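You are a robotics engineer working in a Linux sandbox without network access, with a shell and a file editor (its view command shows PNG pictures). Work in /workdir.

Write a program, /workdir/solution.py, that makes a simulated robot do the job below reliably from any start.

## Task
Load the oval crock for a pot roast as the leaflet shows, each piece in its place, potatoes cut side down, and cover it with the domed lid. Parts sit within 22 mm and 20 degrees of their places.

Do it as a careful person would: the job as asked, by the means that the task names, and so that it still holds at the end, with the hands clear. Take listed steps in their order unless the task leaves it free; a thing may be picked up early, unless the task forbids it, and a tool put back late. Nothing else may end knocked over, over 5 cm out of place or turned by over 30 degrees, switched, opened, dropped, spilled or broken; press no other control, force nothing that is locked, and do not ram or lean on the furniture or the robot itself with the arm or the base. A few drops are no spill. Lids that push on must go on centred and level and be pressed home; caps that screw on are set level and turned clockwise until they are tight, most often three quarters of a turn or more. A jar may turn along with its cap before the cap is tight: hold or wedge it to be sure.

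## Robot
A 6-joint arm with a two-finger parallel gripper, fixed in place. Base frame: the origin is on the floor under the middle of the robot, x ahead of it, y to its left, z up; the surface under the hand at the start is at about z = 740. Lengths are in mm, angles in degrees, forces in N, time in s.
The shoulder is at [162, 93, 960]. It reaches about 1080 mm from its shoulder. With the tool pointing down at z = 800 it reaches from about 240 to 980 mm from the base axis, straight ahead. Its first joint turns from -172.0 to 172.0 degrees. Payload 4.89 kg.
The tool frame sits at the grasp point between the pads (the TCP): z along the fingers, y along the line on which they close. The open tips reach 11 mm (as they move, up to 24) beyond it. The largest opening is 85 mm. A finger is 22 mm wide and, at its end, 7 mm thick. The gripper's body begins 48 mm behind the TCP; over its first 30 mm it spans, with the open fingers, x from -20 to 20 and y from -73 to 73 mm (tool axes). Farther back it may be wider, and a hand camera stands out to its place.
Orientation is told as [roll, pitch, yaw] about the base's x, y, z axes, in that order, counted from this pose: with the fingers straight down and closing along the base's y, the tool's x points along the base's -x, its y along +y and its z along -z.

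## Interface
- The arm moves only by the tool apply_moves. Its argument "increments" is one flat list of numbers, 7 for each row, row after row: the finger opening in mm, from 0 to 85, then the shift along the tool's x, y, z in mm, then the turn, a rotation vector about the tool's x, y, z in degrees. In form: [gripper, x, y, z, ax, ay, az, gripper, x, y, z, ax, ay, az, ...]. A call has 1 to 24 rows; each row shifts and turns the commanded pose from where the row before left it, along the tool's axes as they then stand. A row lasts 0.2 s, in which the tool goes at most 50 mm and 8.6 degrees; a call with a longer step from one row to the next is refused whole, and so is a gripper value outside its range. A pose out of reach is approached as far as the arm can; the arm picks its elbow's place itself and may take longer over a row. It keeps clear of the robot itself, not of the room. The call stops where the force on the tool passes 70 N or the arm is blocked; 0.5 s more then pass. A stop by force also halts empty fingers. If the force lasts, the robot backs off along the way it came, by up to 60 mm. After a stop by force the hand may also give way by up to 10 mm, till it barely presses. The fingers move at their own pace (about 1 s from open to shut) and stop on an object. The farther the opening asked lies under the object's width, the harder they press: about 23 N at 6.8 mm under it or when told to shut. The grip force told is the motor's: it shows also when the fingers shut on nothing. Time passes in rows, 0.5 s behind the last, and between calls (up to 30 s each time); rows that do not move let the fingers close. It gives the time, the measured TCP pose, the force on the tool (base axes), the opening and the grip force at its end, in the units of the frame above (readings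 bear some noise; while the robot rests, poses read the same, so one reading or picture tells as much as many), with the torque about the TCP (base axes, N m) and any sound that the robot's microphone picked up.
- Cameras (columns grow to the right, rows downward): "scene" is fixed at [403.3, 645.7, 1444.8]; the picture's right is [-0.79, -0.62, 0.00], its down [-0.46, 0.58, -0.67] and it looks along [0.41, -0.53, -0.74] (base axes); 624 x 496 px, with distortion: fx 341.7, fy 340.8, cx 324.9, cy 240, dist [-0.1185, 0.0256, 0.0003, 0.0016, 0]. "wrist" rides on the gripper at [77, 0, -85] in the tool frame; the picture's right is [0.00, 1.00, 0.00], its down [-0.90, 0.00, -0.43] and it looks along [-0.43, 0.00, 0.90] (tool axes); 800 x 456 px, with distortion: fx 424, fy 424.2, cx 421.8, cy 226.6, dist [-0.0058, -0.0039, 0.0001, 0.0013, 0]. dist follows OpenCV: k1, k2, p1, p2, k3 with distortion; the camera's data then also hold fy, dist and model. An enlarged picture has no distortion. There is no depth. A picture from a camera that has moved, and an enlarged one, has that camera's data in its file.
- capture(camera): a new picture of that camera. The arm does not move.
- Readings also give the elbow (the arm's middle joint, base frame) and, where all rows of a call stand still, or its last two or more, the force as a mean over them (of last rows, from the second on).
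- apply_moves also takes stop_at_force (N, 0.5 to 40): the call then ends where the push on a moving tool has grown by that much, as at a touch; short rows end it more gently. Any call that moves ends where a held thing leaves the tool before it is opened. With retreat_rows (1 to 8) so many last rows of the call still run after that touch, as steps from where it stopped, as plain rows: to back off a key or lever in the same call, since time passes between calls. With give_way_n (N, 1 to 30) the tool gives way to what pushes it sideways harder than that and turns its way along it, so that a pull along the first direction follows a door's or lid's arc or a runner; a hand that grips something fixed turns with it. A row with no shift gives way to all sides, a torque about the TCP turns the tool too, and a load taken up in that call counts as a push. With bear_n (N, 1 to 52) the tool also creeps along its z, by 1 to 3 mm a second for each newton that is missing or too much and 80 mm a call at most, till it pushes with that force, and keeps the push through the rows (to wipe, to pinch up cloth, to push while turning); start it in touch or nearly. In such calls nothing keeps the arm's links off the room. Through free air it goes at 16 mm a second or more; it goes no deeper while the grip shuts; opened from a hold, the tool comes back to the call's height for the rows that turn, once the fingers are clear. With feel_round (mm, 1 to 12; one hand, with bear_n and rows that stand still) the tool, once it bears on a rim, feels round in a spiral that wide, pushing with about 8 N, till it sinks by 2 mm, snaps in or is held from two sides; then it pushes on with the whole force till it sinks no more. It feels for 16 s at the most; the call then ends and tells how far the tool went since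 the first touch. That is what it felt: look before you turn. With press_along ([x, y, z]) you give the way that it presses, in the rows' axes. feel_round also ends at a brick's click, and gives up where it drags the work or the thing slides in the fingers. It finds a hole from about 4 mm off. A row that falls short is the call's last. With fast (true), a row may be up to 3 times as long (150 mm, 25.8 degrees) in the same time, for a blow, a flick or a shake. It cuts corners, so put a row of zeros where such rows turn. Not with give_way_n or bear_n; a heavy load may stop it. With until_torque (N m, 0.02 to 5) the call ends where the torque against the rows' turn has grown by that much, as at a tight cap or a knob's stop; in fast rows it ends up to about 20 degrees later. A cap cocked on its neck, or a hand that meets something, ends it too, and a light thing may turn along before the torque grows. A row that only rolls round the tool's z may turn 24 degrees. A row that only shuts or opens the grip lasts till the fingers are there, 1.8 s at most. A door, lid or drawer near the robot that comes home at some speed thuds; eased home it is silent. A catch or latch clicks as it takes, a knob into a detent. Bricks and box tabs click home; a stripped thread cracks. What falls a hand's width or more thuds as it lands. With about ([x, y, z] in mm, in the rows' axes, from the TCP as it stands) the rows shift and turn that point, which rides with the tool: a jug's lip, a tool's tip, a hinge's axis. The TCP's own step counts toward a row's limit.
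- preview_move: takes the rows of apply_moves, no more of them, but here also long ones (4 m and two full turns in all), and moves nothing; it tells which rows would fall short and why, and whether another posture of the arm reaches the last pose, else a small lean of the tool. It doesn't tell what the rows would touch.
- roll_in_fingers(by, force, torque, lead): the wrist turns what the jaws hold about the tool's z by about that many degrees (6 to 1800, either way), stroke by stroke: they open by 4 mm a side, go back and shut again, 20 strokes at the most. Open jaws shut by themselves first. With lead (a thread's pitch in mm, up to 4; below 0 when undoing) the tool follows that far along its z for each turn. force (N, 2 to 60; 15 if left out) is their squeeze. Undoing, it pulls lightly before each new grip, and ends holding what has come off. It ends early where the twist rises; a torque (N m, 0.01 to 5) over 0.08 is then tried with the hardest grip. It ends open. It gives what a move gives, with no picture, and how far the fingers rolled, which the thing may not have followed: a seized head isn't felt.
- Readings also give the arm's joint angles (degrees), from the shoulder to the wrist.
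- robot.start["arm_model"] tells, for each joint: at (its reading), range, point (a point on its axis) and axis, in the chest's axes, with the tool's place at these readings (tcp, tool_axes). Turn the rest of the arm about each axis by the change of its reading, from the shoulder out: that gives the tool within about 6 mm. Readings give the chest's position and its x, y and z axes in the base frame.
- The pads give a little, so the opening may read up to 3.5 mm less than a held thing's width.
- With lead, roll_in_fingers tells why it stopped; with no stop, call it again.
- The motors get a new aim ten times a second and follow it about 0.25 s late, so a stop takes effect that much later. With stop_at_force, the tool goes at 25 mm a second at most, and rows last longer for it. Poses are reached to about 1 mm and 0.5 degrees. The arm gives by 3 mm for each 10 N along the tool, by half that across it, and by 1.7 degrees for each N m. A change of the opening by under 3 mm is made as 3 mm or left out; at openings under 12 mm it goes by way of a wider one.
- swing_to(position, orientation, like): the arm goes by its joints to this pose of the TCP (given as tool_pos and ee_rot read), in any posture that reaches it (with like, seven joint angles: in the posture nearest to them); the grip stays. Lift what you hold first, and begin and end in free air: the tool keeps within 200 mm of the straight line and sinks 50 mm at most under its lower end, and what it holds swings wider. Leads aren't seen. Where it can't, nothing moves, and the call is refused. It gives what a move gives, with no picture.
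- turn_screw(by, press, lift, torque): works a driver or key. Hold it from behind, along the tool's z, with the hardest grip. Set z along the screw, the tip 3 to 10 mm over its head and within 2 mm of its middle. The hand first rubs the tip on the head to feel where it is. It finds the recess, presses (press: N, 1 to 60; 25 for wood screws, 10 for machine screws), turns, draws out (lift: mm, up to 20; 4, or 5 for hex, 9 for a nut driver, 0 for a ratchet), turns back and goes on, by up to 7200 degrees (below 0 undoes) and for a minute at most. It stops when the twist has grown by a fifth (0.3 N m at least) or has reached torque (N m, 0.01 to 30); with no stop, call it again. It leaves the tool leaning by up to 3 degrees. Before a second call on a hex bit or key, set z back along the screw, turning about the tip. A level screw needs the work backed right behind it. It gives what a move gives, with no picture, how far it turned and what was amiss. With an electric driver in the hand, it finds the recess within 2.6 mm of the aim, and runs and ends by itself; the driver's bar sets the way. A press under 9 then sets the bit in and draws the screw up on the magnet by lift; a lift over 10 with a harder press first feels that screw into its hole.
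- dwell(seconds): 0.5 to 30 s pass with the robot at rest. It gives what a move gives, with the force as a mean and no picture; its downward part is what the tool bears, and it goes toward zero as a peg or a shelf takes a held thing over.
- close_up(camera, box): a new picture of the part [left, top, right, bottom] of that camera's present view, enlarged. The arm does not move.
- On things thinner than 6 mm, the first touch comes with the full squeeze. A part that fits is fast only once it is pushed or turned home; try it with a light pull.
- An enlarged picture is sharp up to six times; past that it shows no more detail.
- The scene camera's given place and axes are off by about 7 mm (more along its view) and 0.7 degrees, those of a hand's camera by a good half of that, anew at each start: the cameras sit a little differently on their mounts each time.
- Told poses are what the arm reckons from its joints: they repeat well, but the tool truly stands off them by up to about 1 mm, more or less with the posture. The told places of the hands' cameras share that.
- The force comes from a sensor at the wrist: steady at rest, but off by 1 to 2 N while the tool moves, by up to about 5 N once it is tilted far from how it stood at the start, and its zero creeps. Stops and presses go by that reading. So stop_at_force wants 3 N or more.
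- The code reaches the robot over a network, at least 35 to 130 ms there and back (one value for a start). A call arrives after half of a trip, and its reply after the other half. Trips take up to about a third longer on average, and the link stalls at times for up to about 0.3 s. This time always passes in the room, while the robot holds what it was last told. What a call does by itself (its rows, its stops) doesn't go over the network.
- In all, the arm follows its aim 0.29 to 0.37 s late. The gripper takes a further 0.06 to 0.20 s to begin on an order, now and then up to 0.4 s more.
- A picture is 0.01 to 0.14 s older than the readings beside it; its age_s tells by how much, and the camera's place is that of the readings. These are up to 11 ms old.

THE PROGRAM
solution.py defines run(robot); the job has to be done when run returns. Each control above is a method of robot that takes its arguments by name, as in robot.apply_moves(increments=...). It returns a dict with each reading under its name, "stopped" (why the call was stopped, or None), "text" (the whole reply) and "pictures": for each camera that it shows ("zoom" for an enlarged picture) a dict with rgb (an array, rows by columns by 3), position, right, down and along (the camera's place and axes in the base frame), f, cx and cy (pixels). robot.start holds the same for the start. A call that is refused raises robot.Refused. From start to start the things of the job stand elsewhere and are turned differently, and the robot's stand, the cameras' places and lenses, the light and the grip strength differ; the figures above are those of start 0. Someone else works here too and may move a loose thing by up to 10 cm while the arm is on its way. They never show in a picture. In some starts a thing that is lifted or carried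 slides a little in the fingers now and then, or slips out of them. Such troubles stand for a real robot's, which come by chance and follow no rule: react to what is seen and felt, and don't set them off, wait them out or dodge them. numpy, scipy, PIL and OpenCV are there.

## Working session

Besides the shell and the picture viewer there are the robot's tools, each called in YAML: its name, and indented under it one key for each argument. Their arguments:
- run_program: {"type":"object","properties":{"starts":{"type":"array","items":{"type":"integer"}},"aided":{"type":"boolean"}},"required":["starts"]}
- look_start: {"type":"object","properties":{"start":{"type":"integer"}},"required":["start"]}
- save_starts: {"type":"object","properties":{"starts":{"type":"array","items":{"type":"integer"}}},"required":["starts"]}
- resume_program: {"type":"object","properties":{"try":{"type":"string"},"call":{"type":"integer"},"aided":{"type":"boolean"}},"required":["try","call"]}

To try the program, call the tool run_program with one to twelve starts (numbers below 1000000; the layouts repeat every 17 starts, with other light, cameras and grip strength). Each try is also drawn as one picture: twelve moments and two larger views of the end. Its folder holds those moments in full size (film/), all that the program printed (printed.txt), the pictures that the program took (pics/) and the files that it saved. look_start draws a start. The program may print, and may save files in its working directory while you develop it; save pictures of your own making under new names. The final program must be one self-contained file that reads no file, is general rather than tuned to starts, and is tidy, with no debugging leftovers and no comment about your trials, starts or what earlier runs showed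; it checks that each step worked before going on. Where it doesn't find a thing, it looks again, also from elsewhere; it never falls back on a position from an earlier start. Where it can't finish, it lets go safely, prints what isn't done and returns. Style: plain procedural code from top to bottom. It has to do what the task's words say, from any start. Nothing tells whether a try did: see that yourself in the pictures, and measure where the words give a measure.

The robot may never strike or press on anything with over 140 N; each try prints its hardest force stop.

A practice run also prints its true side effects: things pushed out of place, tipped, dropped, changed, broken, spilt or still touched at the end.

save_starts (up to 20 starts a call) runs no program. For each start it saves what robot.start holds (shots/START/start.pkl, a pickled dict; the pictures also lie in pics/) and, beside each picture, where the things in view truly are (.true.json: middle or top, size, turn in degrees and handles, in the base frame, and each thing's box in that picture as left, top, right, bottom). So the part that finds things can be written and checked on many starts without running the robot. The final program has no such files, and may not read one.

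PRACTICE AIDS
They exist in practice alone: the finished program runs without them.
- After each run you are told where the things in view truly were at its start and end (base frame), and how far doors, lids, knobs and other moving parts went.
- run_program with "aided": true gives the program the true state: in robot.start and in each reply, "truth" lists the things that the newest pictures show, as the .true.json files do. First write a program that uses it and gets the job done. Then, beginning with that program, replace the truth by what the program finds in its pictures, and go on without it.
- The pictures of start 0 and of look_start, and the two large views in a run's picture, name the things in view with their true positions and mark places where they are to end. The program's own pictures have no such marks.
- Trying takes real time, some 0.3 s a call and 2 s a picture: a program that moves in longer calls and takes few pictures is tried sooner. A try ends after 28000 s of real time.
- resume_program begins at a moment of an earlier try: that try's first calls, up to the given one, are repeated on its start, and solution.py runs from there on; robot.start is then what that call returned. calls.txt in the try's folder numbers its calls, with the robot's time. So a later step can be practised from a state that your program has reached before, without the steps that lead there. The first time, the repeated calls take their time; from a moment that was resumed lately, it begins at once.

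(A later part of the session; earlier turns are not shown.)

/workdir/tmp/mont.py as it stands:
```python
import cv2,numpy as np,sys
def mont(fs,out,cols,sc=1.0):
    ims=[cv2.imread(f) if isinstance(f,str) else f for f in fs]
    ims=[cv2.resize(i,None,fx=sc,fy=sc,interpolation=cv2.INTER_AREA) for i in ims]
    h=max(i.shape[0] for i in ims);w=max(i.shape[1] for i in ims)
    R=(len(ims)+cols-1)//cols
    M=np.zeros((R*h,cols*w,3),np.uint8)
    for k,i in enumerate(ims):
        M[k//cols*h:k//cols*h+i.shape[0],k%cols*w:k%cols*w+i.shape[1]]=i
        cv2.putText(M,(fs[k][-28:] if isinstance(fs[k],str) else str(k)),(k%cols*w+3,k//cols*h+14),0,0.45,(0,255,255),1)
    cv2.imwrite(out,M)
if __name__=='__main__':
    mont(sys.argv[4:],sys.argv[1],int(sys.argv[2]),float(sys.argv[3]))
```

View /workdir/runs/033_start40/film.png

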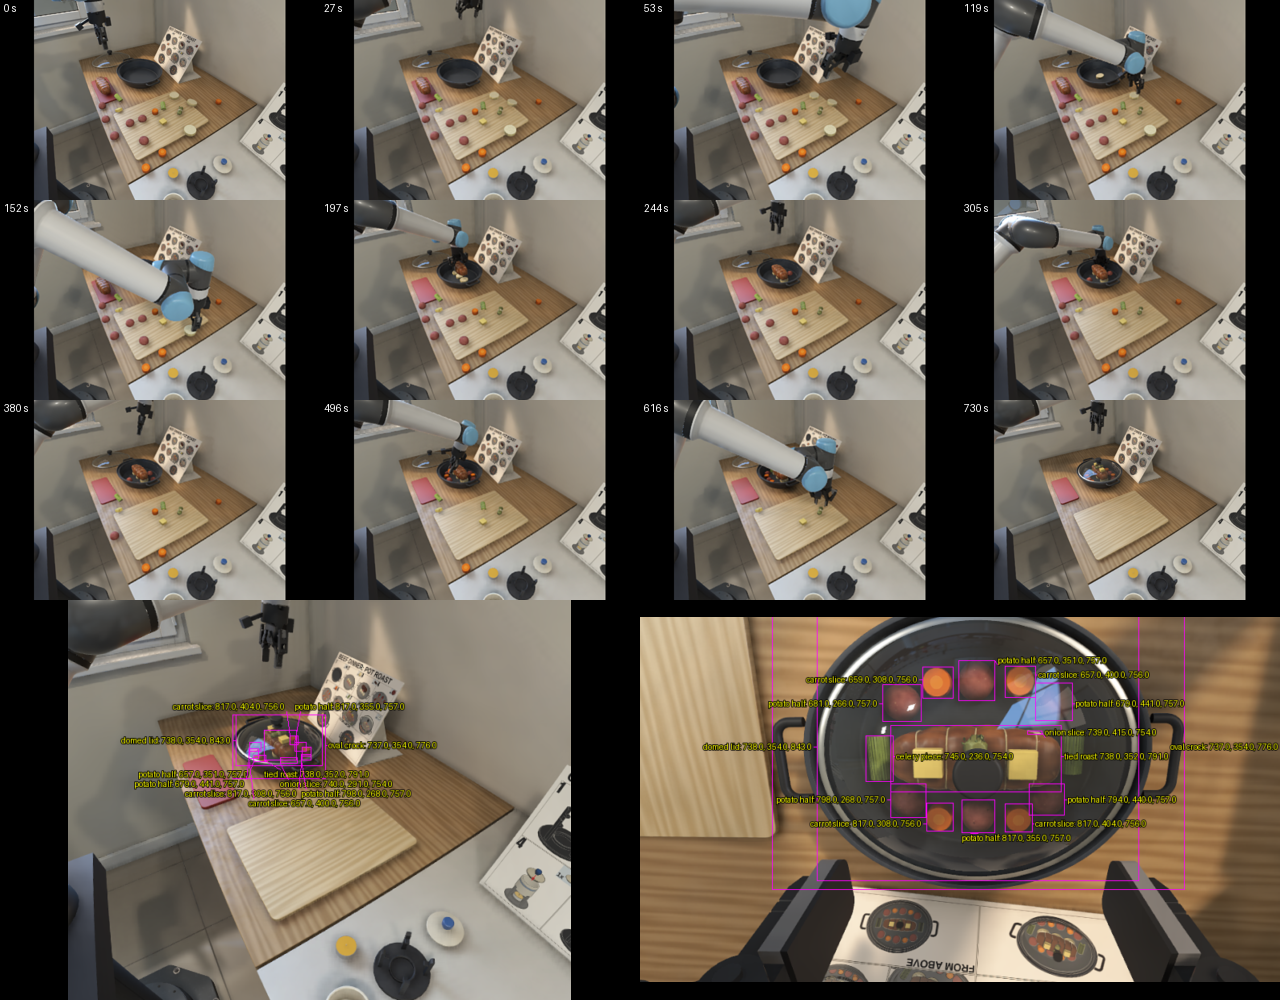

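```bash
cd /workdir; cp -r src src_v2; ls runs/033_start40 runs/033_start40/pics | head -30; ls runs/033_start40/pics | tail -8; cat tmp/crop.py; head -5 runs/033_start40/calls.txt
```

```text
runs/033_start40:
calls.txt
film
film.png
pics
printed.txt
solution.py

runs/033_start40/pics:
000_scene.json
000_scene.png
000_wrist.json
000_wrist.png
002_wrist.json
002_wrist.png
005_wrist.json
005_wrist.png
007_wrist.json
007_wrist.png
010_wrist.json
010_wrist.png
014_wrist.json
014_wrist.png
017_wrist.json
017_wrist.png
019_wrist.json
019_wrist.png
022_wrist.json
022_wrist.png
025_wrist.json
344_wrist.json
344_wrist.png
346_wrist.json
346_wrist.png
348_wrist.json
348_wrist.png
360_wrist.json
360_wrist.png
# crop.py cols scale run:pic ... : centre crops, raw
exec(open('/workdir/tmp/lib.py').read())
ims=[]
for a in sys.argv[3:]:
    r,ps=a.split(':');r=r.replace('/','_start')
    for p,v in run_views(r,[int(p) for p in ps.split(',')]).items():
        im=np.clip(v['rgb'][:,:,::-1]*1.4,0,255).astype(np.uint8)[20:400,190:650].copy()
        cv2.putText(im,f'   {r[4:]} {p}',(4,16),0,.55,(0,255,255),1);ims.append(im)
mont(ims,'/workdir/tmp/a.png',int(sys.argv[1]),float(sys.argv[2]))
1 4.2 s apply_moves
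2 4.3 s capture
3 7.3 s apply_moves
4 7.4 s capture
5 10.3 s apply_moves
```

```bash
cd /workdir; cat > tmp/ends.py <<'EOF'
# ends.py RUNPREFIX... : last look before the lid and the last look, per start; and end errors from nothing but pictures
import sys,glob,cv2,numpy as np
ims=[]
for pre in sys.argv[1:]:
  for d in sorted(glob.glob(f'/workdir/runs/{pre}*'),key=lambda d:int(d.split('start')[1])):
    ps=sorted(glob.glob(d+'/pics/*_wrist.png'),key=lambda p:int(p.split('/')[-1].split('_')[0]))
    im=cv2.imread(ps[-1]);im=np.clip(im*1.3,0,255).astype(np.uint8)[0:400,170:670].copy()
    cv2.putText(im,d.split('/')[-1],(4,16),0,.55,(0,255,255),1);ims.append(im)
while len(ims)%3: ims.append(0*ims[0])
cv2.imwrite('/workdir/tmp/a.png',np.vstack([np.hstack(ims[i:i+3]) for i in range(0,len(ims),3)]))
EOF
python3 tmp/ends.py 033
```

```text
(no output)
```

View /workdir/tmp/a.png

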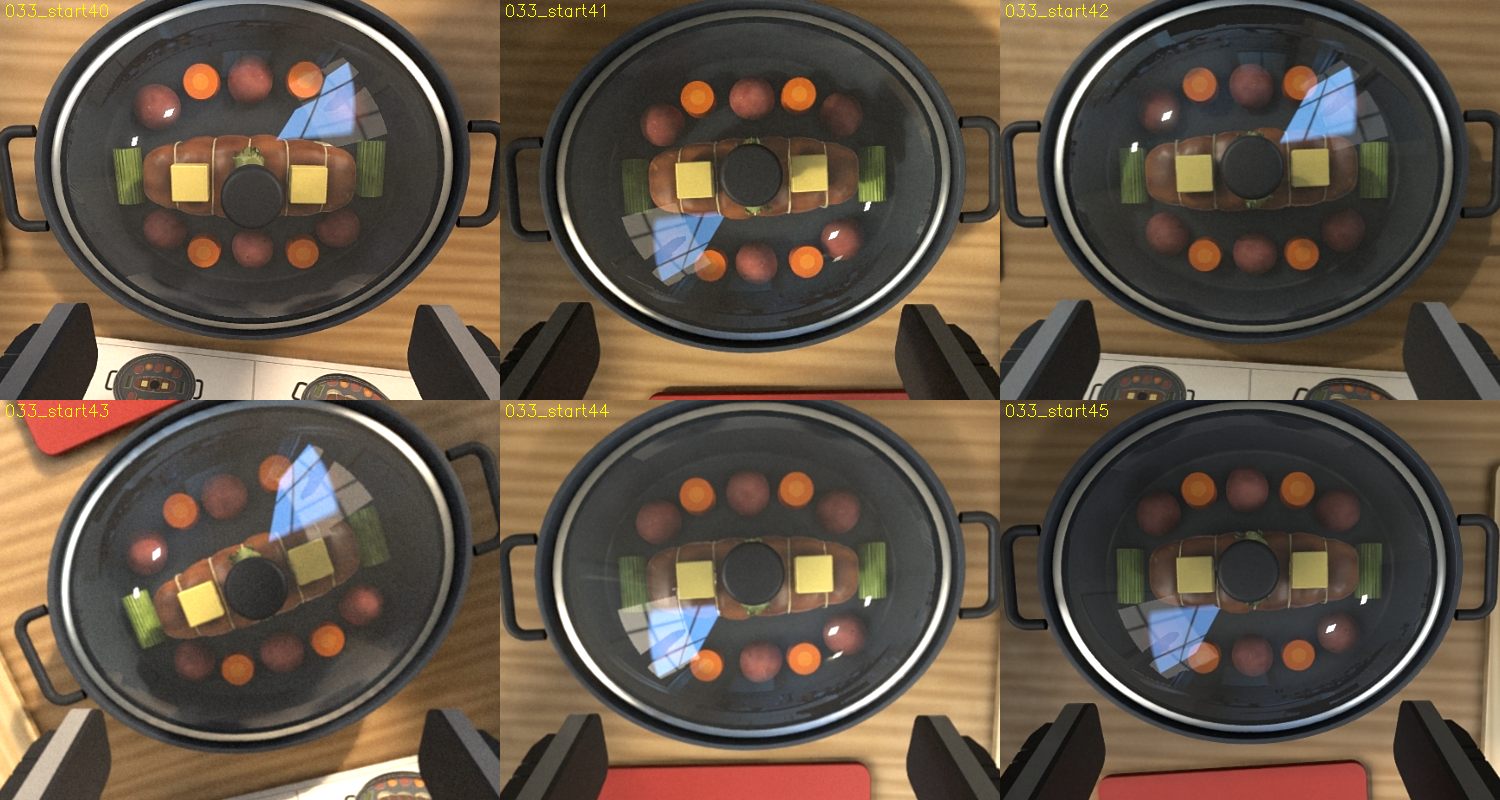

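```bash
cd /workdir; ls pics shots | head -40; cat tmp/lib.py | head -60; ls runs | tr '\n' ' '
```

```text
pics:

shots:
0
1
10
11
12
13
14
15
16
2
3
4
5
6
7
8
9
import glob,pickle,sys,time,os
src=''.join(open(f).read() for f in sorted(glob.glob('/workdir/src/*.py')))
exec(compile(src,'sol','exec'))
np.set_printoptions(precision=1,suppress=True,linewidth=170)
sys.path.insert(0,'/workdir/tmp')
from mont import mont
def load(s,mount=None):
    T,o=pickle.load(open(glob.glob(f'/workdir/runs/00[789]_start{s}/survey.pkl')[0],'rb'))
    mount=np.zeros(6) if mount is None else mount
    vs=[make_view(p,p['pose'],85,mount) for p in o]
    for v,p in zip(vs,o): v['rgb']=p['rgb']
    return T,vs,mount
STARTS=[0,1,2,3,4,5,6,7,8,9,10,11,13,16]
def draw(v,things,span=5):
    im=np.clip(v['rgb'][:,:,::-1]*1.2,0,255).astype(np.uint8)
    c,_=cv2.findContours(v['free'],cv2.RETR_LIST,cv2.CHAIN_APPROX_NONE);cv2.drawContours(im,c,-1,(255,0,0),1)
    for t in things:
        P,N,sh,st=edge_points(t,v,span)
        for q,s_,w in zip(project(v,P),sh,st):
            cv2.circle(im,(int(round(q[0])),int(round(q[1]))),1,(0,255,0) if abs(s_)<2 and w>.5 else (0,0,255),-1)
    return im
import json
def run_views(run,idx=None):
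    sh=pickle.load(open(f'/workdir/runs/{run}/shots.pkl','rb'))
    fs=sorted(glob.glob(f'/workdir/runs/{run}/pics/*wrist.png'))
    fs=fs[len(fs)-len(sh):]
    out={}
    for s,f in zip(sh,fs):
        if idx is not None and s['pic'] not in idx: continue
        p=json.load(open(f[:-4]+'.json'));p['rgb']=cv2.imread(f)[:,:,::-1]
        v=make_view(p,s['pose'],s['gap'],sh[-1]['mount']);v['rgb']=p['rgb'];v['shot']=s;out[s['pic']]=v
    return out
002_start1 003_start0 004_start3 005_start0 006_start15 007_start16 007_start5 008_start0 008_start1 008_start10 008_start11 008_start13 008_start2 008_start3 008_start4 008_start6 008_start7 008_start8 008_start9 009_start0 010_start0 011_start0 012_start0 013_start0 014_start1 014_start2 014_start3 014_start4 015_start2 016_start2 017_start4 018_start4 019_start12 019_start14 019_start2 019_start3 019_start5 019_start6 020_start2 021_start2 022_start2 023_start10 023_start11 023_start13 023_start15 023_start16 023_start7 023_start8 023_start9 024_start0 024_start1 024_start13 024_start16 024_start4 024_start8 025_start4 026_start4 027_start0 027_start1 027_start16 027_start4 027_start7 027_start8 028_start17 028_start18 028_start20 028_start21 028_start24 028_start25 029_start18 030_start18 031_start0 031_start1 031_start16 031_start26 031_start4 031_start8 032_start0 032_start26 032_start27 032_start29 032_start31 032_start8 033_start40 033_start41 033_start42 033_start43 033_start44 033_start45 
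```

```bash
cd /workdir; python3 - <<'EOF'
import glob,cv2,numpy as np
ims=[]
for s in range(40,46):
    ps=sorted(glob.glob(f'runs/033_start{s}/pics/*_wrist.png'))
    # choose picture with most white paper
    best=max(ps[:16],key=lambda p:((lambda im:((im.min(2)>130)&(np.ptp(im,axis=2)<35)).sum())(cv2.imread(p).astype(int))))
    ims.append(cv2.imread(best)); print(best)
cv2.imwrite('tmp/a.png',np.vstack([np.hstack(ims[i:i+2]) for i in range(0,6,2)]))
EOF
ls runs/00[2-6]*/ runs/00[2-6]*/pics | head -80
```

```text
runs/033_start40/pics/002_wrist.png
runs/033_start41/pics/035_wrist.png
runs/033_start42/pics/033_wrist.png
runs/033_start43/pics/002_wrist.png
runs/033_start44/pics/002_wrist.png
runs/033_start45/pics/035_wrist.png
runs/002_start1/:
pics

runs/002_start1/pics:
000_scene.json
000_scene.png
000_wrist.json
000_wrist.png

runs/003_start0/:
calls.txt
film
film.png
pics
printed.txt
solution.py

runs/003_start0/pics:
000_scene.json
000_scene.png
000_wrist.json
000_wrist.png
004_wrist.json
004_wrist.png
005_zoom.json
005_zoom.png
006_zoom.json
006_zoom.png
007_zoom.json
007_zoom.png
008_zoom.json
008_zoom.png
009_zoom.json
009_zoom.png
010_zoom.json
010_zoom.png

runs/004_start3/:
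calls.txt
film
film.png
pics
printed.txt
solution.py

runs/004_start3/pics:
000_scene.json
000_scene.png
000_wrist.json
000_wrist.png
004_wrist.json
004_wrist.png
005_zoom.json
005_zoom.png
006_zoom.json
006_zoom.png
007_zoom.json
007_zoom.png
008_zoom.json
008_zoom.png
009_zoom.json
009_zoom.png
010_zoom.json
010_zoom.png
012_wrist.json
012_wrist.png
013_zoom.json
013_zoom.png
014_zoom.json
014_zoom.png

runs/005_start0/:
calls.txt
explore.pkl
film
film.png
pics
printed.txt
solution.py
```

View /workdir/tmp/a.png

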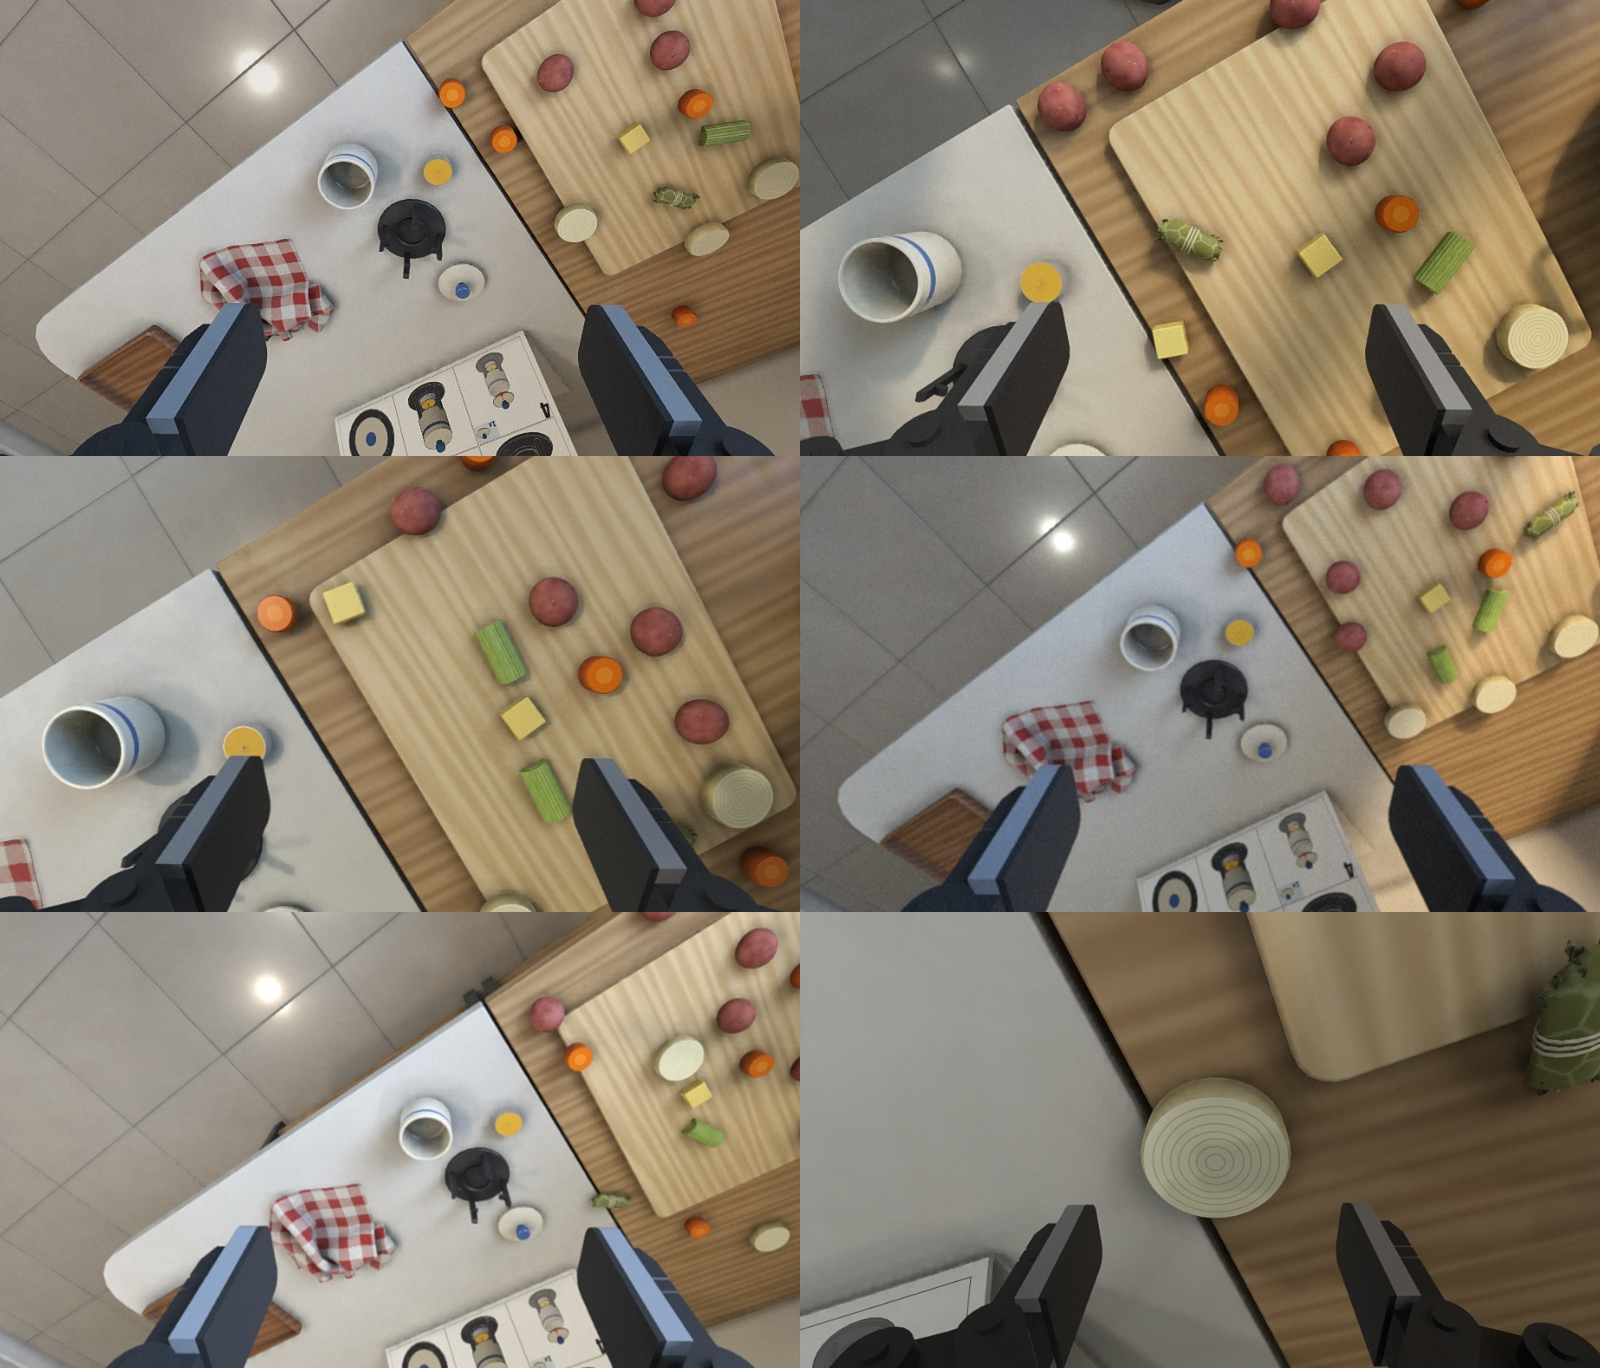

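```bash
cd /workdir; python3 - <<'EOF'
import glob,cv2,numpy as np
ims=[]
for s in range(40,46):
    ps=sorted(glob.glob(f'runs/033_start{s}/pics/*_wrist.png'))
    ims.append(cv2.resize(cv2.imread(ps[6])[::-1,::-1],None,fx=.65,fy=.65))
top=np.vstack([np.hstack(ims[i:i+3]) for i in range(0,6,3)])
z=[cv2.imread(f'runs/004_start3/pics/{n:03d}_zoom.png') for n in (5,9,10)]
z=np.hstack([cv2.resize(i,(top.shape[1]//3,400)) for i in z])
cv2.imwrite('tmp/a.png',np.vstack([top[:,:z.shape[1]],z]))
EOF
```

```text
(no output)
```

View /workdir/tmp/a.png

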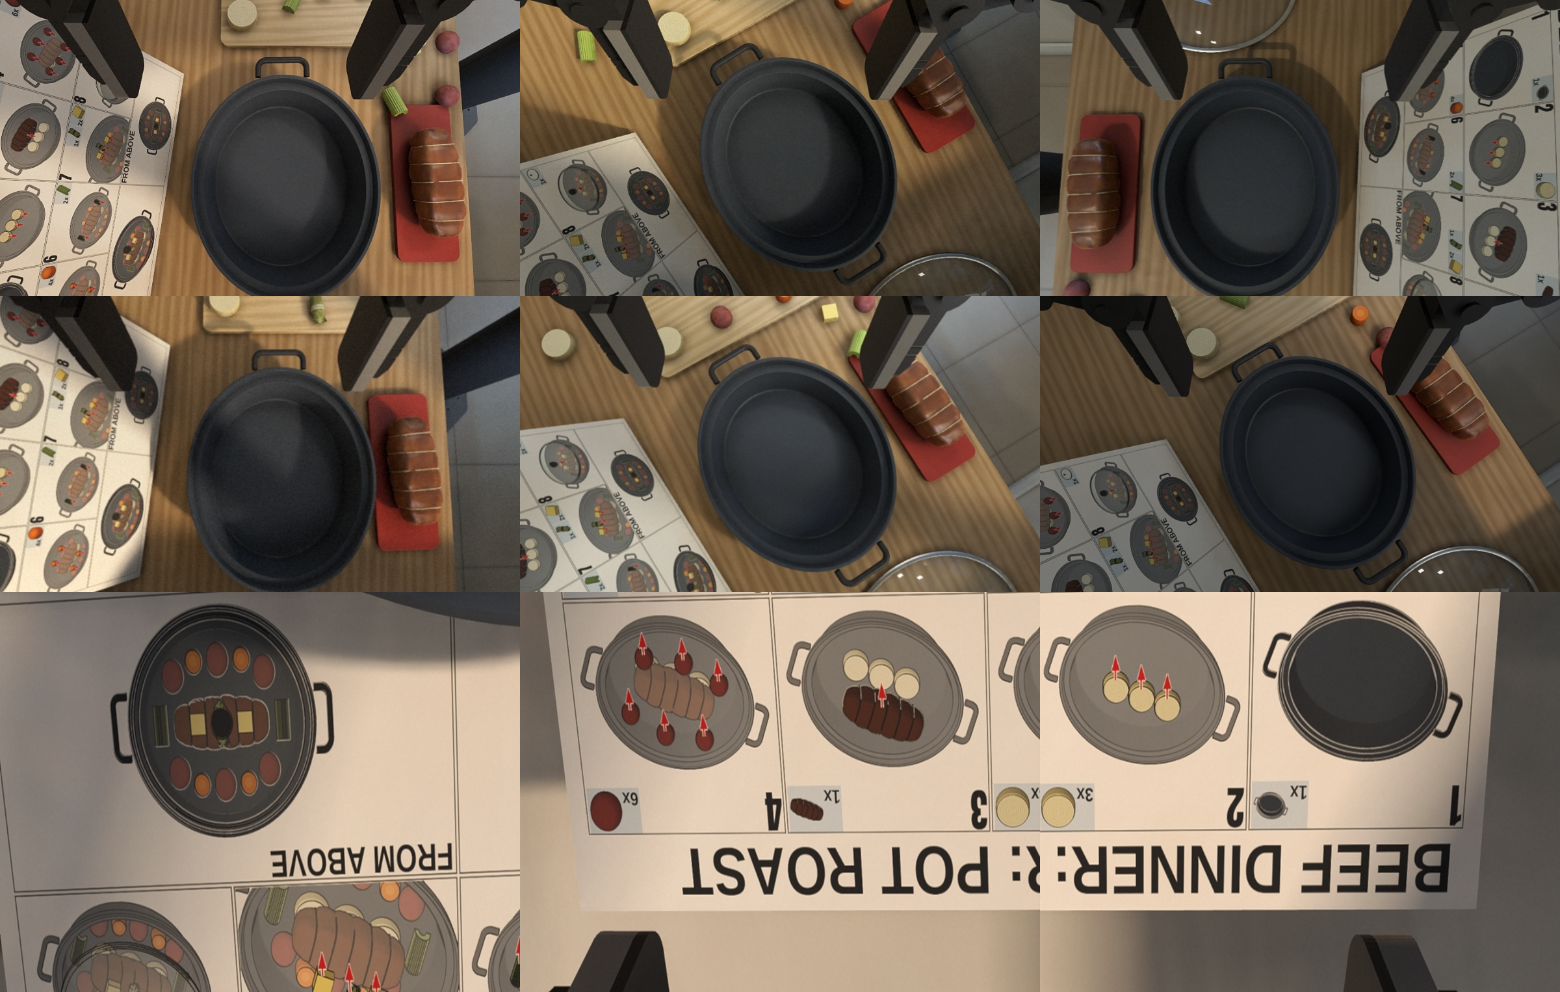

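```bash
cd /workdir; python3 - <<'EOF'
import glob,cv2,numpy as np
z=[cv2.imread(f'runs/004_start3/pics/{n:03d}_zoom.png')[::-1,::-1] for n in (6,7,8,13,14,5)]
print([i.shape for i in z])
z=[cv2.resize(i,(780,int(780*i.shape[0]/i.shape[1]))) for i in z]
h=max(i.shape[0] for i in z)
z=[np.pad(i,((0,h-i.shape[0]),(0,0),(0,0))) for i in z]
cv2.imwrite('tmp/a.png',np.vstack([np.hstack(z[i:i+2]) for i in (0,2,4)]))
EOF
```

```text
[(454, 800, 3), (454, 800, 3), (454, 800, 3), (454, 800, 3), (454, 800, 3), (454, 800, 3)]
```

View /workdir/tmp/a.png

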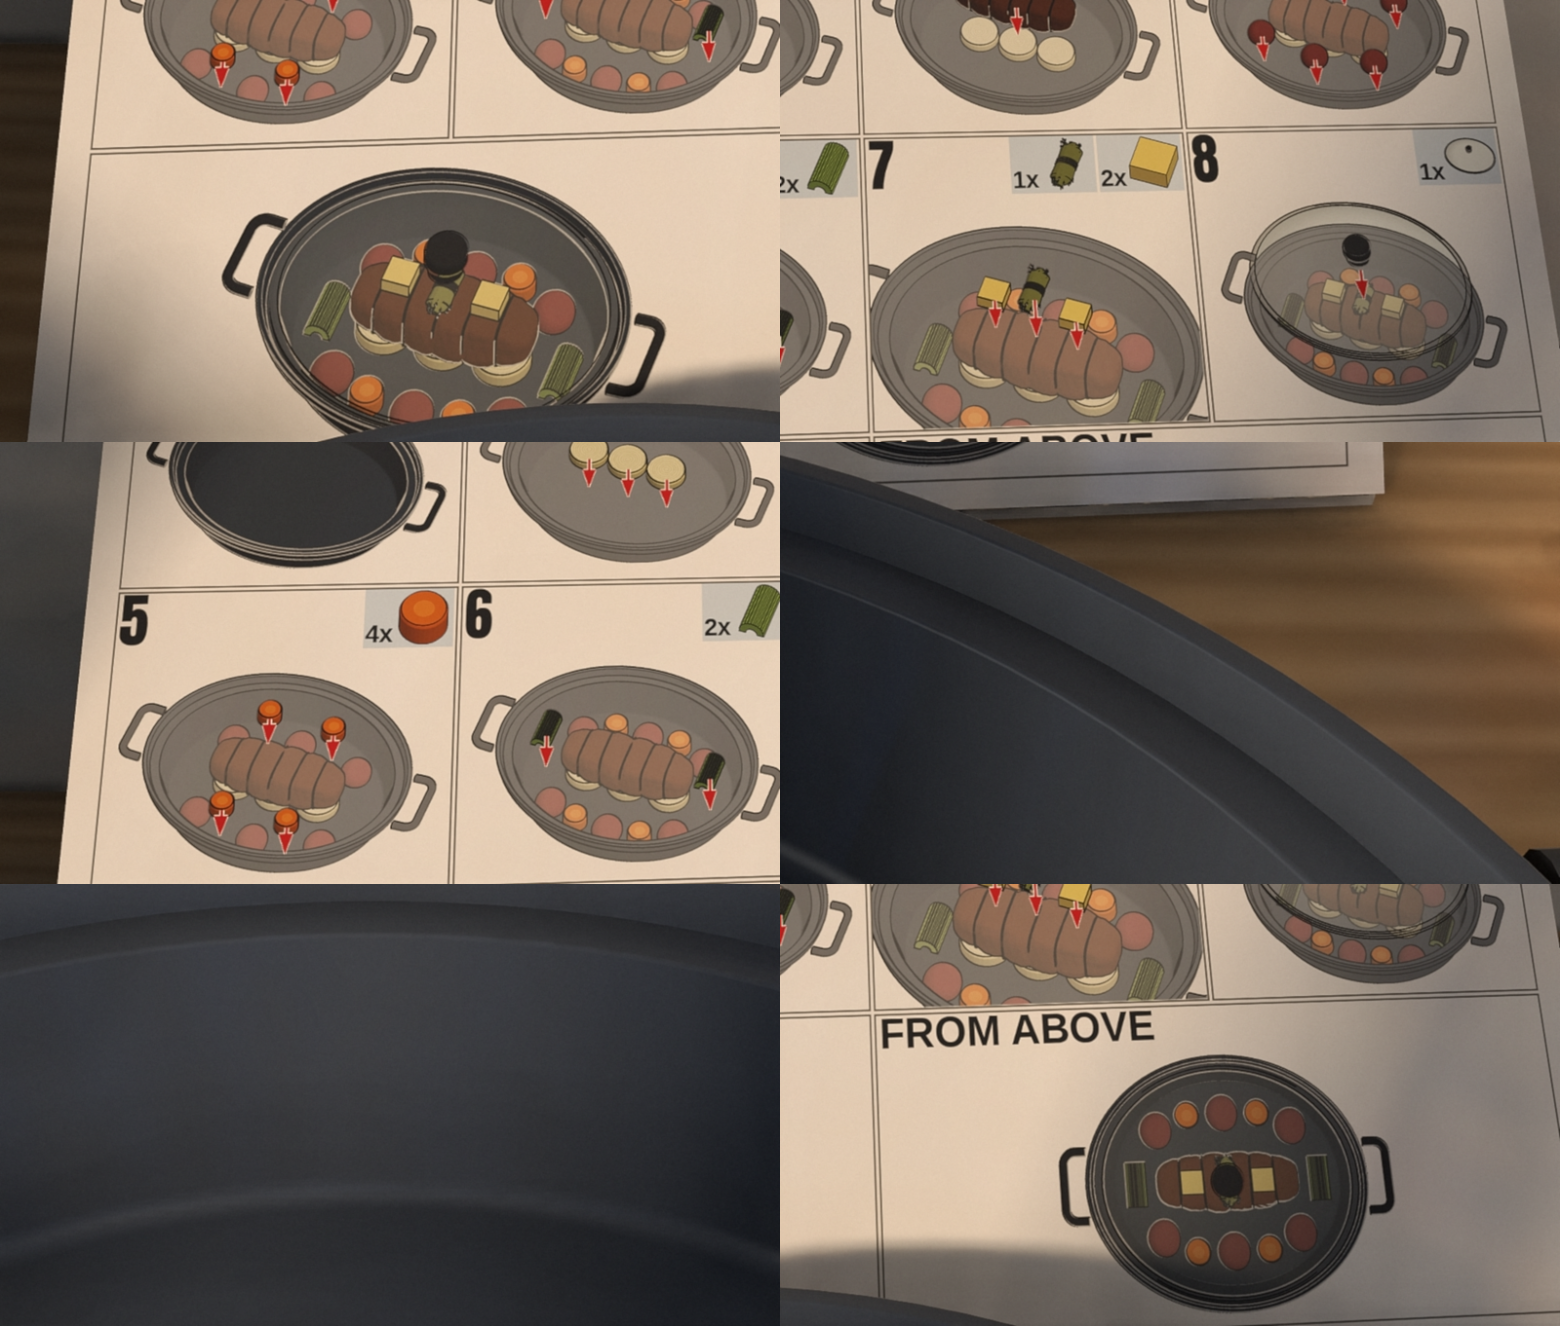

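run_program:
  starts: [46,47,48,49,50,51]

```text
start 46: the program ran to its end; ended at 893 s after 360 calls; force stops 0; side effects: none; picture: runs/034_start46/film.png
truly, at the start (base frame, mm): oval crock middle [776.0, 346.0, 776.0], turned -90.0 degrees; tied roast middle [544.0, 336.0, 779.0], turned -85.0 degrees; domed lid middle [685.0, 731.0, 783.0], turned -93.0 degrees; onion slice middle [859.0, 42.0, 758.0], turned -100.0 degrees; onion slice middle [1021.0, -99.0, 748.0], turned -70.0 degrees; onion slice middle [617.0, -231.0, 748.0], turned -176.0 degrees; potato half middle [554.0, -140.0, 761.0], turned -96.0 degrees; potato half middle [478.0, -116.0, 751.0], turned 160.0 degrees; potato half middle [470.0, 63.0, 751.0], turned 111.0 degrees; potato half middle [656.0, 54.0, 761.0], turned -135.0 degrees; potato half middle [787.0, -115.0, 761.0], turned -91.0 degrees; potato half middle [626.0, -18.0, 761.0], turned -89.0 degrees; carrot slice middle [481.0, -182.0, 750.0], turned -176.0 degrees; carrot slice middle [879.0, -237.0, 750.0], turned -77.0 degrees; carrot slice middle [469.0, 134.0, 750.0], turned 4.0 degrees; carrot slice middle [700.0, -14.0, 760.0], turned -91.0 degrees
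truly, at the end (base frame, mm): oval crock middle [776.0, 346.0, 776.0], turned -90.0 degrees; tied roast middle [775.0, 342.0, 791.0], turned -91.0 degrees; domed lid middle [774.0, 346.0, 843.0], turned 180.0 degrees; onion slice middle [776.0, 282.0, 754.0], turned -41.0 degrees; potato half middle [716.0, 259.0, 757.0], turned -32.0 degrees; potato half middle [833.0, 258.0, 757.0], turned 147.0 degrees; potato half middle [717.0, 433.0, 757.0], turned 75.0 degrees; potato half middle [695.0, 346.0, 757.0], turned -114.0 degrees; potato half middle [855.0, 345.0, 757.0], turned -61.0 degrees; potato half middle [835.0, 431.0, 757.0], turned -38.0 degrees; carrot slice middle [697.0, 393.0, 756.0], turned -138.0 degrees; carrot slice middle [852.0, 298.0, 756.0], turned -16.0 degrees; carrot slice middle [696.0, 299.0, 756.0], turned -15.0 degrees; carrot slice middle [854.0, 391.0, 756.0], turned -96.0 degrees; celery piece middle [774.0, 230.0, 754.0], turned 89.0 degrees; celery piece middle [775.0, 462.0, 754.0], turned 90.0 degrees
The crock is loaded and covered.

start 47: the program ran to its end; ended at 843 s after 349 calls; force stops 0; side effects: none; picture: runs/034_start47/film.png
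truly, at the start (base frame, mm): oval crock middle [823.0, 399.0, 776.0], turned -88.0 degrees; tied roast middle [590.0, 402.0, 779.0], turned -85.0 degrees; domed lid middle [734.0, 813.0, 783.0], turned -81.0 degrees; onion slice middle [909.0, 92.0, 758.0], turned -100.0 degrees; onion slice middle [906.0, -5.0, 758.0], turned -92.0 degrees; onion slice middle [946.0, -89.0, 758.0], turned 39.0 degrees; potato half middle [506.0, -97.0, 751.0], turned 59.0 degrees; potato half middle [522.0, 155.0, 751.0], turned -117.0 degrees; potato half middle [853.0, -166.0, 758.0], turned 55.0 degrees; potato half middle [675.0, -60.0, 761.0], turned -139.0 degrees; potato half middle [606.0, 69.0, 761.0], turned 112.0 degrees; potato half middle [676.0, 32.0, 761.0], turned -89.0 degrees; carrot slice middle [842.0, 3.0, 760.0], turned -97.0 degrees; carrot slice middle [658.0, -193.0, 750.0], turned 171.0 degrees; carrot slice middle [800.0, 63.0, 760.0], turned -160.0 degrees; carrot slice middle [750.0, 36.0, 760.0], turned -91.0 degrees
truly, at the end (base frame, mm): oval crock middle [823.0, 399.0, 776.0], turned -88.0 degrees; tied roast middle [825.0, 398.0, 791.0], turned -90.0 degrees; domed lid middle [826.0, 398.0, 843.0], turned -178.0 degrees; potato half middle [882.0, 487.0, 757.0], turned 118.0 degrees; potato half middle [765.0, 483.0, 757.0], turned -162.0 degrees; potato half middle [904.0, 401.0, 757.0], turned 121.0 degrees; potato half middle [746.0, 397.0, 757.0], turned -106.0 degrees; potato half middle [886.0, 314.0, 757.0], turned 79.0 degrees; potato half middle [767.0, 312.0, 757.0], turned -39.0 degrees; carrot slice middle [748.0, 352.0, 756.0], turned -108.0 degrees; carrot slice middle [903.0, 446.0, 756.0], turned -175.0 degrees; carrot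 slice middle [743.0, 443.0, 756.0], turned 166.0 degrees; carrot slice middle [903.0, 356.0, 756.0], turned -65.0 degrees; celery piece middle [821.0, 515.0, 754.0], turned 91.0 degrees; celery piece middle [827.0, 284.0, 754.0], turned 92.0 degrees; butter pat middle [829.0, 354.0, 828.0], turned -89.0 degrees
The crock is loaded and covered.

start 48: the program ran to its end; ended at 805 s after 335 calls; force stops 0; side effects: none; picture: runs/034_start48/film.png
truly, at the start (base frame, mm): oval crock middle [819.0, 242.0, 776.0], turned -91.0 degrees; tied roast middle [583.0, 230.0, 779.0], turned -85.0 degrees; domed lid middle [780.0, 673.0, 783.0], turned -94.0 degrees; onion slice middle [909.0, -58.0, 758.0], turned -100.0 degrees; onion slice middle [965.0, -278.0, 755.0], turned -135.0 degrees; onion slice middle [828.0, -205.0, 758.0], turned -173.0 degrees; potato half middle [574.0, -315.0, 758.0], turned 142.0 degrees; potato half middle [931.0, -139.0, 761.0], turned 59.0 degrees; potato half middle [690.0, -22.0, 761.0], turned 154.0 degrees; potato half middle [662.0, -291.0, 761.0], turned 24.0 degrees; potato half middle [530.0, -24.0, 751.0], turned -68.0 degrees; potato half middle [676.0, -118.0, 761.0], turned -89.0 degrees; carrot slice middle [735.0, -278.0, 760.0], turned -127.0 degrees; carrot slice middle [612.0, -181.0, 760.0], turned -30.0 degrees; carrot slice middle [627.0, 46.0, 750.0], turned -55.0 degrees; carrot slice middle [750.0, -114.0, 760.0], turned -91.0 degrees
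truly, at the end (base frame, mm): oval crock middle [819.0, 242.0, 776.0], turned -91.0 degrees; tied roast middle [819.0, 240.0, 791.0], turned -93.0 degrees; domed lid middle [821.0, 242.0, 843.0], turned 179.0 degrees; potato half middle [876.0, 152.0, 757.0], turned 157.0 degrees; potato half middle [899.0, 241.0, 757.0], turned 83.0 degrees; potato half middle [880.0, 326.0, 757.0], turned -155.0 degrees; potato half middle [740.0, 242.0, 757.0], turned 67.0 degrees; potato half middle [761.0, 327.0, 757.0], turned -86.0 degrees; potato half middle [759.0, 155.0, 757.0], turned -31.0 degrees; carrot slice middle [740.0, 286.0, 756.0], turned -80.0 degrees; carrot slice middle [740.0, 197.0, 756.0], turned -18.0 degrees; carrot slice middle [899.0, 285.0, 756.0], turned -70.0 degrees; carrot slice middle [897.0, 196.0, 756.0], turned -92.0 degrees; celery piece middle [822.0, 357.0, 754.0], turned -91.0 degrees; celery piece middle [818.0, 125.0, 754.0], turned -91.0 degrees; butter pat middle [821.0, 285.0, 828.0], turned -93.0 degrees
The crock is loaded and covered.

start 49: the program ran to its end; ended at 874 s after 348 calls; force stops 0; side effects: none; picture: runs/034_start49/film.png
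truly, at the start (base frame, mm): oval crock middle [847.0, 330.0, 776.0], turned -90.0 degrees; tied roast middle [578.0, 374.0, 779.0], turned -87.0 degrees; domed lid middle [766.0, 744.0, 783.0], turned -99.0 degrees; onion slice middle [909.0, 42.0, 758.0], turned -100.0 degrees; onion slice middle [968.0, -115.0, 754.0], turned -46.0 degrees; onion slice middle [843.0, -207.0, 757.0], turned 126.0 degrees; potato half middle [669.0, -130.0, 761.0], turned -26.0 degrees; potato half middle [576.0, 18.0, 761.0], turned -89.0 degrees; potato half middle [530.0, 97.0, 751.0], turned 44.0 degrees; potato half middle [625.0, 168.0, 751.0], turned -45.0 degrees; potato half middle [762.0, -184.0, 761.0], turned 58.0 degrees; potato half middle [676.0, -18.0, 761.0], turned -89.0 degrees; carrot slice middle [834.0, 39.0, 760.0], turned 140.0 degrees; carrot slice middle [684.0, -213.0, 756.0], turned 105.0 degrees; carrot slice middle [548.0, 184.0, 750.0], turned 143.0 degrees; carrot slice middle [750.0, -14.0, 760.0], turned -91.0 degrees
truly, at the end (base frame, mm): oval crock middle [847.0, 330.0, 776.0], turned -90.0 degrees; tied roast middle [847.0, 330.0, 791.0], turned -91.0 degrees; domed lid middle [849.0, 328.0, 843.0], turned 179.0 degrees; onion slice middle [848.0, 392.0, 754.0], turned -38.0 degrees; onion slice middle [847.0, 330.0, 754.0], turned -10.0 degrees; onion slice middle [846.0, 268.0, 754.0], turned -135.0 degrees; potato half middle [787.0, 242.0, 757.0], turned 43.0 degrees; potato half middle [927.0, 329.0, 757.0], turned -62.0 degrees; potato half middle [907.0, 417.0, 757.0], turned 80.0 degrees; potato half middle [904.0, 243.0, 757.0], turned -86.0 degrees; potato half middle [766.0, 330.0, 757.0], turned 94.0 degrees; potato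 half middle [787.0, 416.0, 757.0], turned -110.0 degrees; carrot slice middle [926.0, 284.0, 756.0], turned 166.0 degrees; carrot slice middle [925.0, 377.0, 756.0], turned -174.0 degrees; carrot slice middle [769.0, 376.0, 756.0], turned 153.0 degrees; carrot slice middle [767.0, 284.0, 756.0], turned -90.0 degrees
The crock is loaded and covered.

start 50: the program ran to its end; ended at 816 s after 342 calls; force stops 0; side effects: none; picture: runs/034_start50/film.png
truly, at the start (base frame, mm): oval crock middle [904.0, -128.0, 776.0], turned -135.0 degrees; tied roast middle [745.0, 53.0, 779.0], turned -141.0 degrees; domed lid middle [1116.0, 194.0, 783.0], turned -139.0 degrees; onion slice middle [743.0, -401.0, 758.0], turned -145.0 degrees; onion slice middle [693.0, -502.0, 758.0], turned 102.0 degrees; onion slice middle [814.0, -514.0, 748.0], turned 18.0 degrees; potato half middle [643.0, -64.0, 758.0], turned 69.0 degrees; potato half middle [410.0, -270.0, 761.0], turned 143.0 degrees; potato half middle [496.0, -101.0, 751.0], turned 167.0 degrees; potato half middle [415.0, -466.0, 751.0], turned -142.0 degrees; potato half middle [457.0, -315.0, 761.0], turned -119.0 degrees; potato half middle [536.0, -279.0, 761.0], turned -134.0 degrees; carrot slice middle [545.0, -61.0, 750.0], turned 133.0 degrees; carrot slice middle [285.0, -319.0, 750.0], turned -47.0 degrees; carrot slice middle [604.0, -150.0, 750.0], turned 54.0 degrees; carrot slice middle [591.0, -328.0, 760.0], turned -136.0 degrees
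truly, at the end (base frame, mm): oval crock middle [904.0, -128.0, 776.0], turned -135.0 degrees; tied roast middle [903.0, -129.0, 791.0], turned -136.0 degrees; domed lid middle [903.0, -127.0, 843.0], turned 134.0 degrees; onion slice middle [861.0, -171.0, 754.0], turned 127.0 degrees; potato half middle [847.0, -72.0, 757.0], turned 5.0 degrees; potato half middle [1007.0, -109.0, 757.0], turned -172.0 degrees; potato half middle [960.0, -184.0, 757.0], turned 178.0 degrees; potato half middle [800.0, -146.0, 757.0], turned -32.0 degrees; potato half middle [924.0, -25.0, 757.0], turned -146.0 degrees; potato half middle [884.0, -228.0, 757.0], turned -176.0 degrees; carrot slice middle [814.0, -106.0, 756.0], turned 151.0 degrees; carrot slice middle [925.0, -216.0, 756.0], turned -2.0 degrees; carrot slice middle [994.0, -151.0, 756.0], turned -172.0 degrees; carrot slice middle [881.0, -38.0, 756.0], turned -119.0 degrees; celery piece middle [986.0, -48.0, 754.0], turned 45.0 degrees; celery piece middle [821.0, -209.0, 754.0], turned 44.0 degrees
The crock is loaded and covered.

start 51: the program ran to its end; ended at 716 s after 315 calls; force stops 0; side effects: none; picture: runs/034_start51/film.png
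truly, at the start (base frame, mm): oval crock middle [777.0, 311.0, 776.0], turned -93.0 degrees; tied roast middle [534.0, 321.0, 779.0], turned -85.0 degrees; domed lid middle [711.0, 714.0, 783.0], turned -84.0 degrees; onion slice middle [859.0, -8.0, 758.0], turned -100.0 degrees; onion slice middle [695.0, 18.0, 758.0], turned -95.0 degrees; onion slice middle [1015.0, -30.0, 748.0], turned -99.0 degrees; potato half middle [629.0, -278.0, 751.0], turned -154.0 degrees; potato half middle [509.0, 130.0, 751.0], turned 77.0 degrees; potato half middle [769.0, -80.0, 761.0], turned 97.0 degrees; potato half middle [535.0, -252.0, 761.0], turned -146.0 degrees; potato half middle [692.0, -207.0, 761.0], turned 17.0 degrees; potato half middle [626.0, -68.0, 761.0], turned -89.0 degrees; carrot slice middle [468.0, -107.0, 750.0], turned 24.0 degrees; carrot slice middle [488.0, -188.0, 750.0], turned -67.0 degrees; carrot slice middle [866.0, -213.0, 760.0], turned 173.0 degrees; carrot slice middle [700.0, -64.0, 760.0], turned -91.0 degrees
truly, at the end (base frame, mm): oval crock middle [777.0, 311.0, 776.0], turned -93.0 degrees; tied roast middle [776.0, 308.0, 791.0], turned -93.0 degrees; domed lid middle [777.0, 312.0, 843.0], turned 177.0 degrees; onion slice middle [780.0, 374.0, 754.0], turned -72.0 degrees; potato half middle [842.0, 397.0, 757.0], turned -33.0 degrees; potato half middle [725.0, 402.0, 757.0], turned 37.0 degrees; potato half middle [857.0, 307.0, 757.0], turned 125.0 degrees; potato half middle [831.0, 223.0, 757.0], turned -143.0 degrees; potato half middle [697.0, 316.0, 757.0], turned 59.0 degrees; potato half middle [714.0, 227.0, 757.0], turned -38.0 degrees; carrot slice middle [702.0, 363.0, 756.0], turned 63.0 degrees; carrot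 slice middle [853.0, 262.0, 756.0], turned -48.0 degrees; carrot slice middle [859.0, 353.0, 756.0], turned -121.0 degrees; carrot slice middle [694.0, 272.0, 756.0], turned -84.0 degrees; celery piece middle [784.0, 427.0, 754.0], turned 86.0 degrees; celery piece middle [772.0, 194.0, 754.0], turned -92.0 degrees
The crock is loaded and covered.
```

```bash
cd /workdir; cp solution.py tmp/solution_v2.py; python3 tmp/ends.py 034
```

```text
(no output)
```

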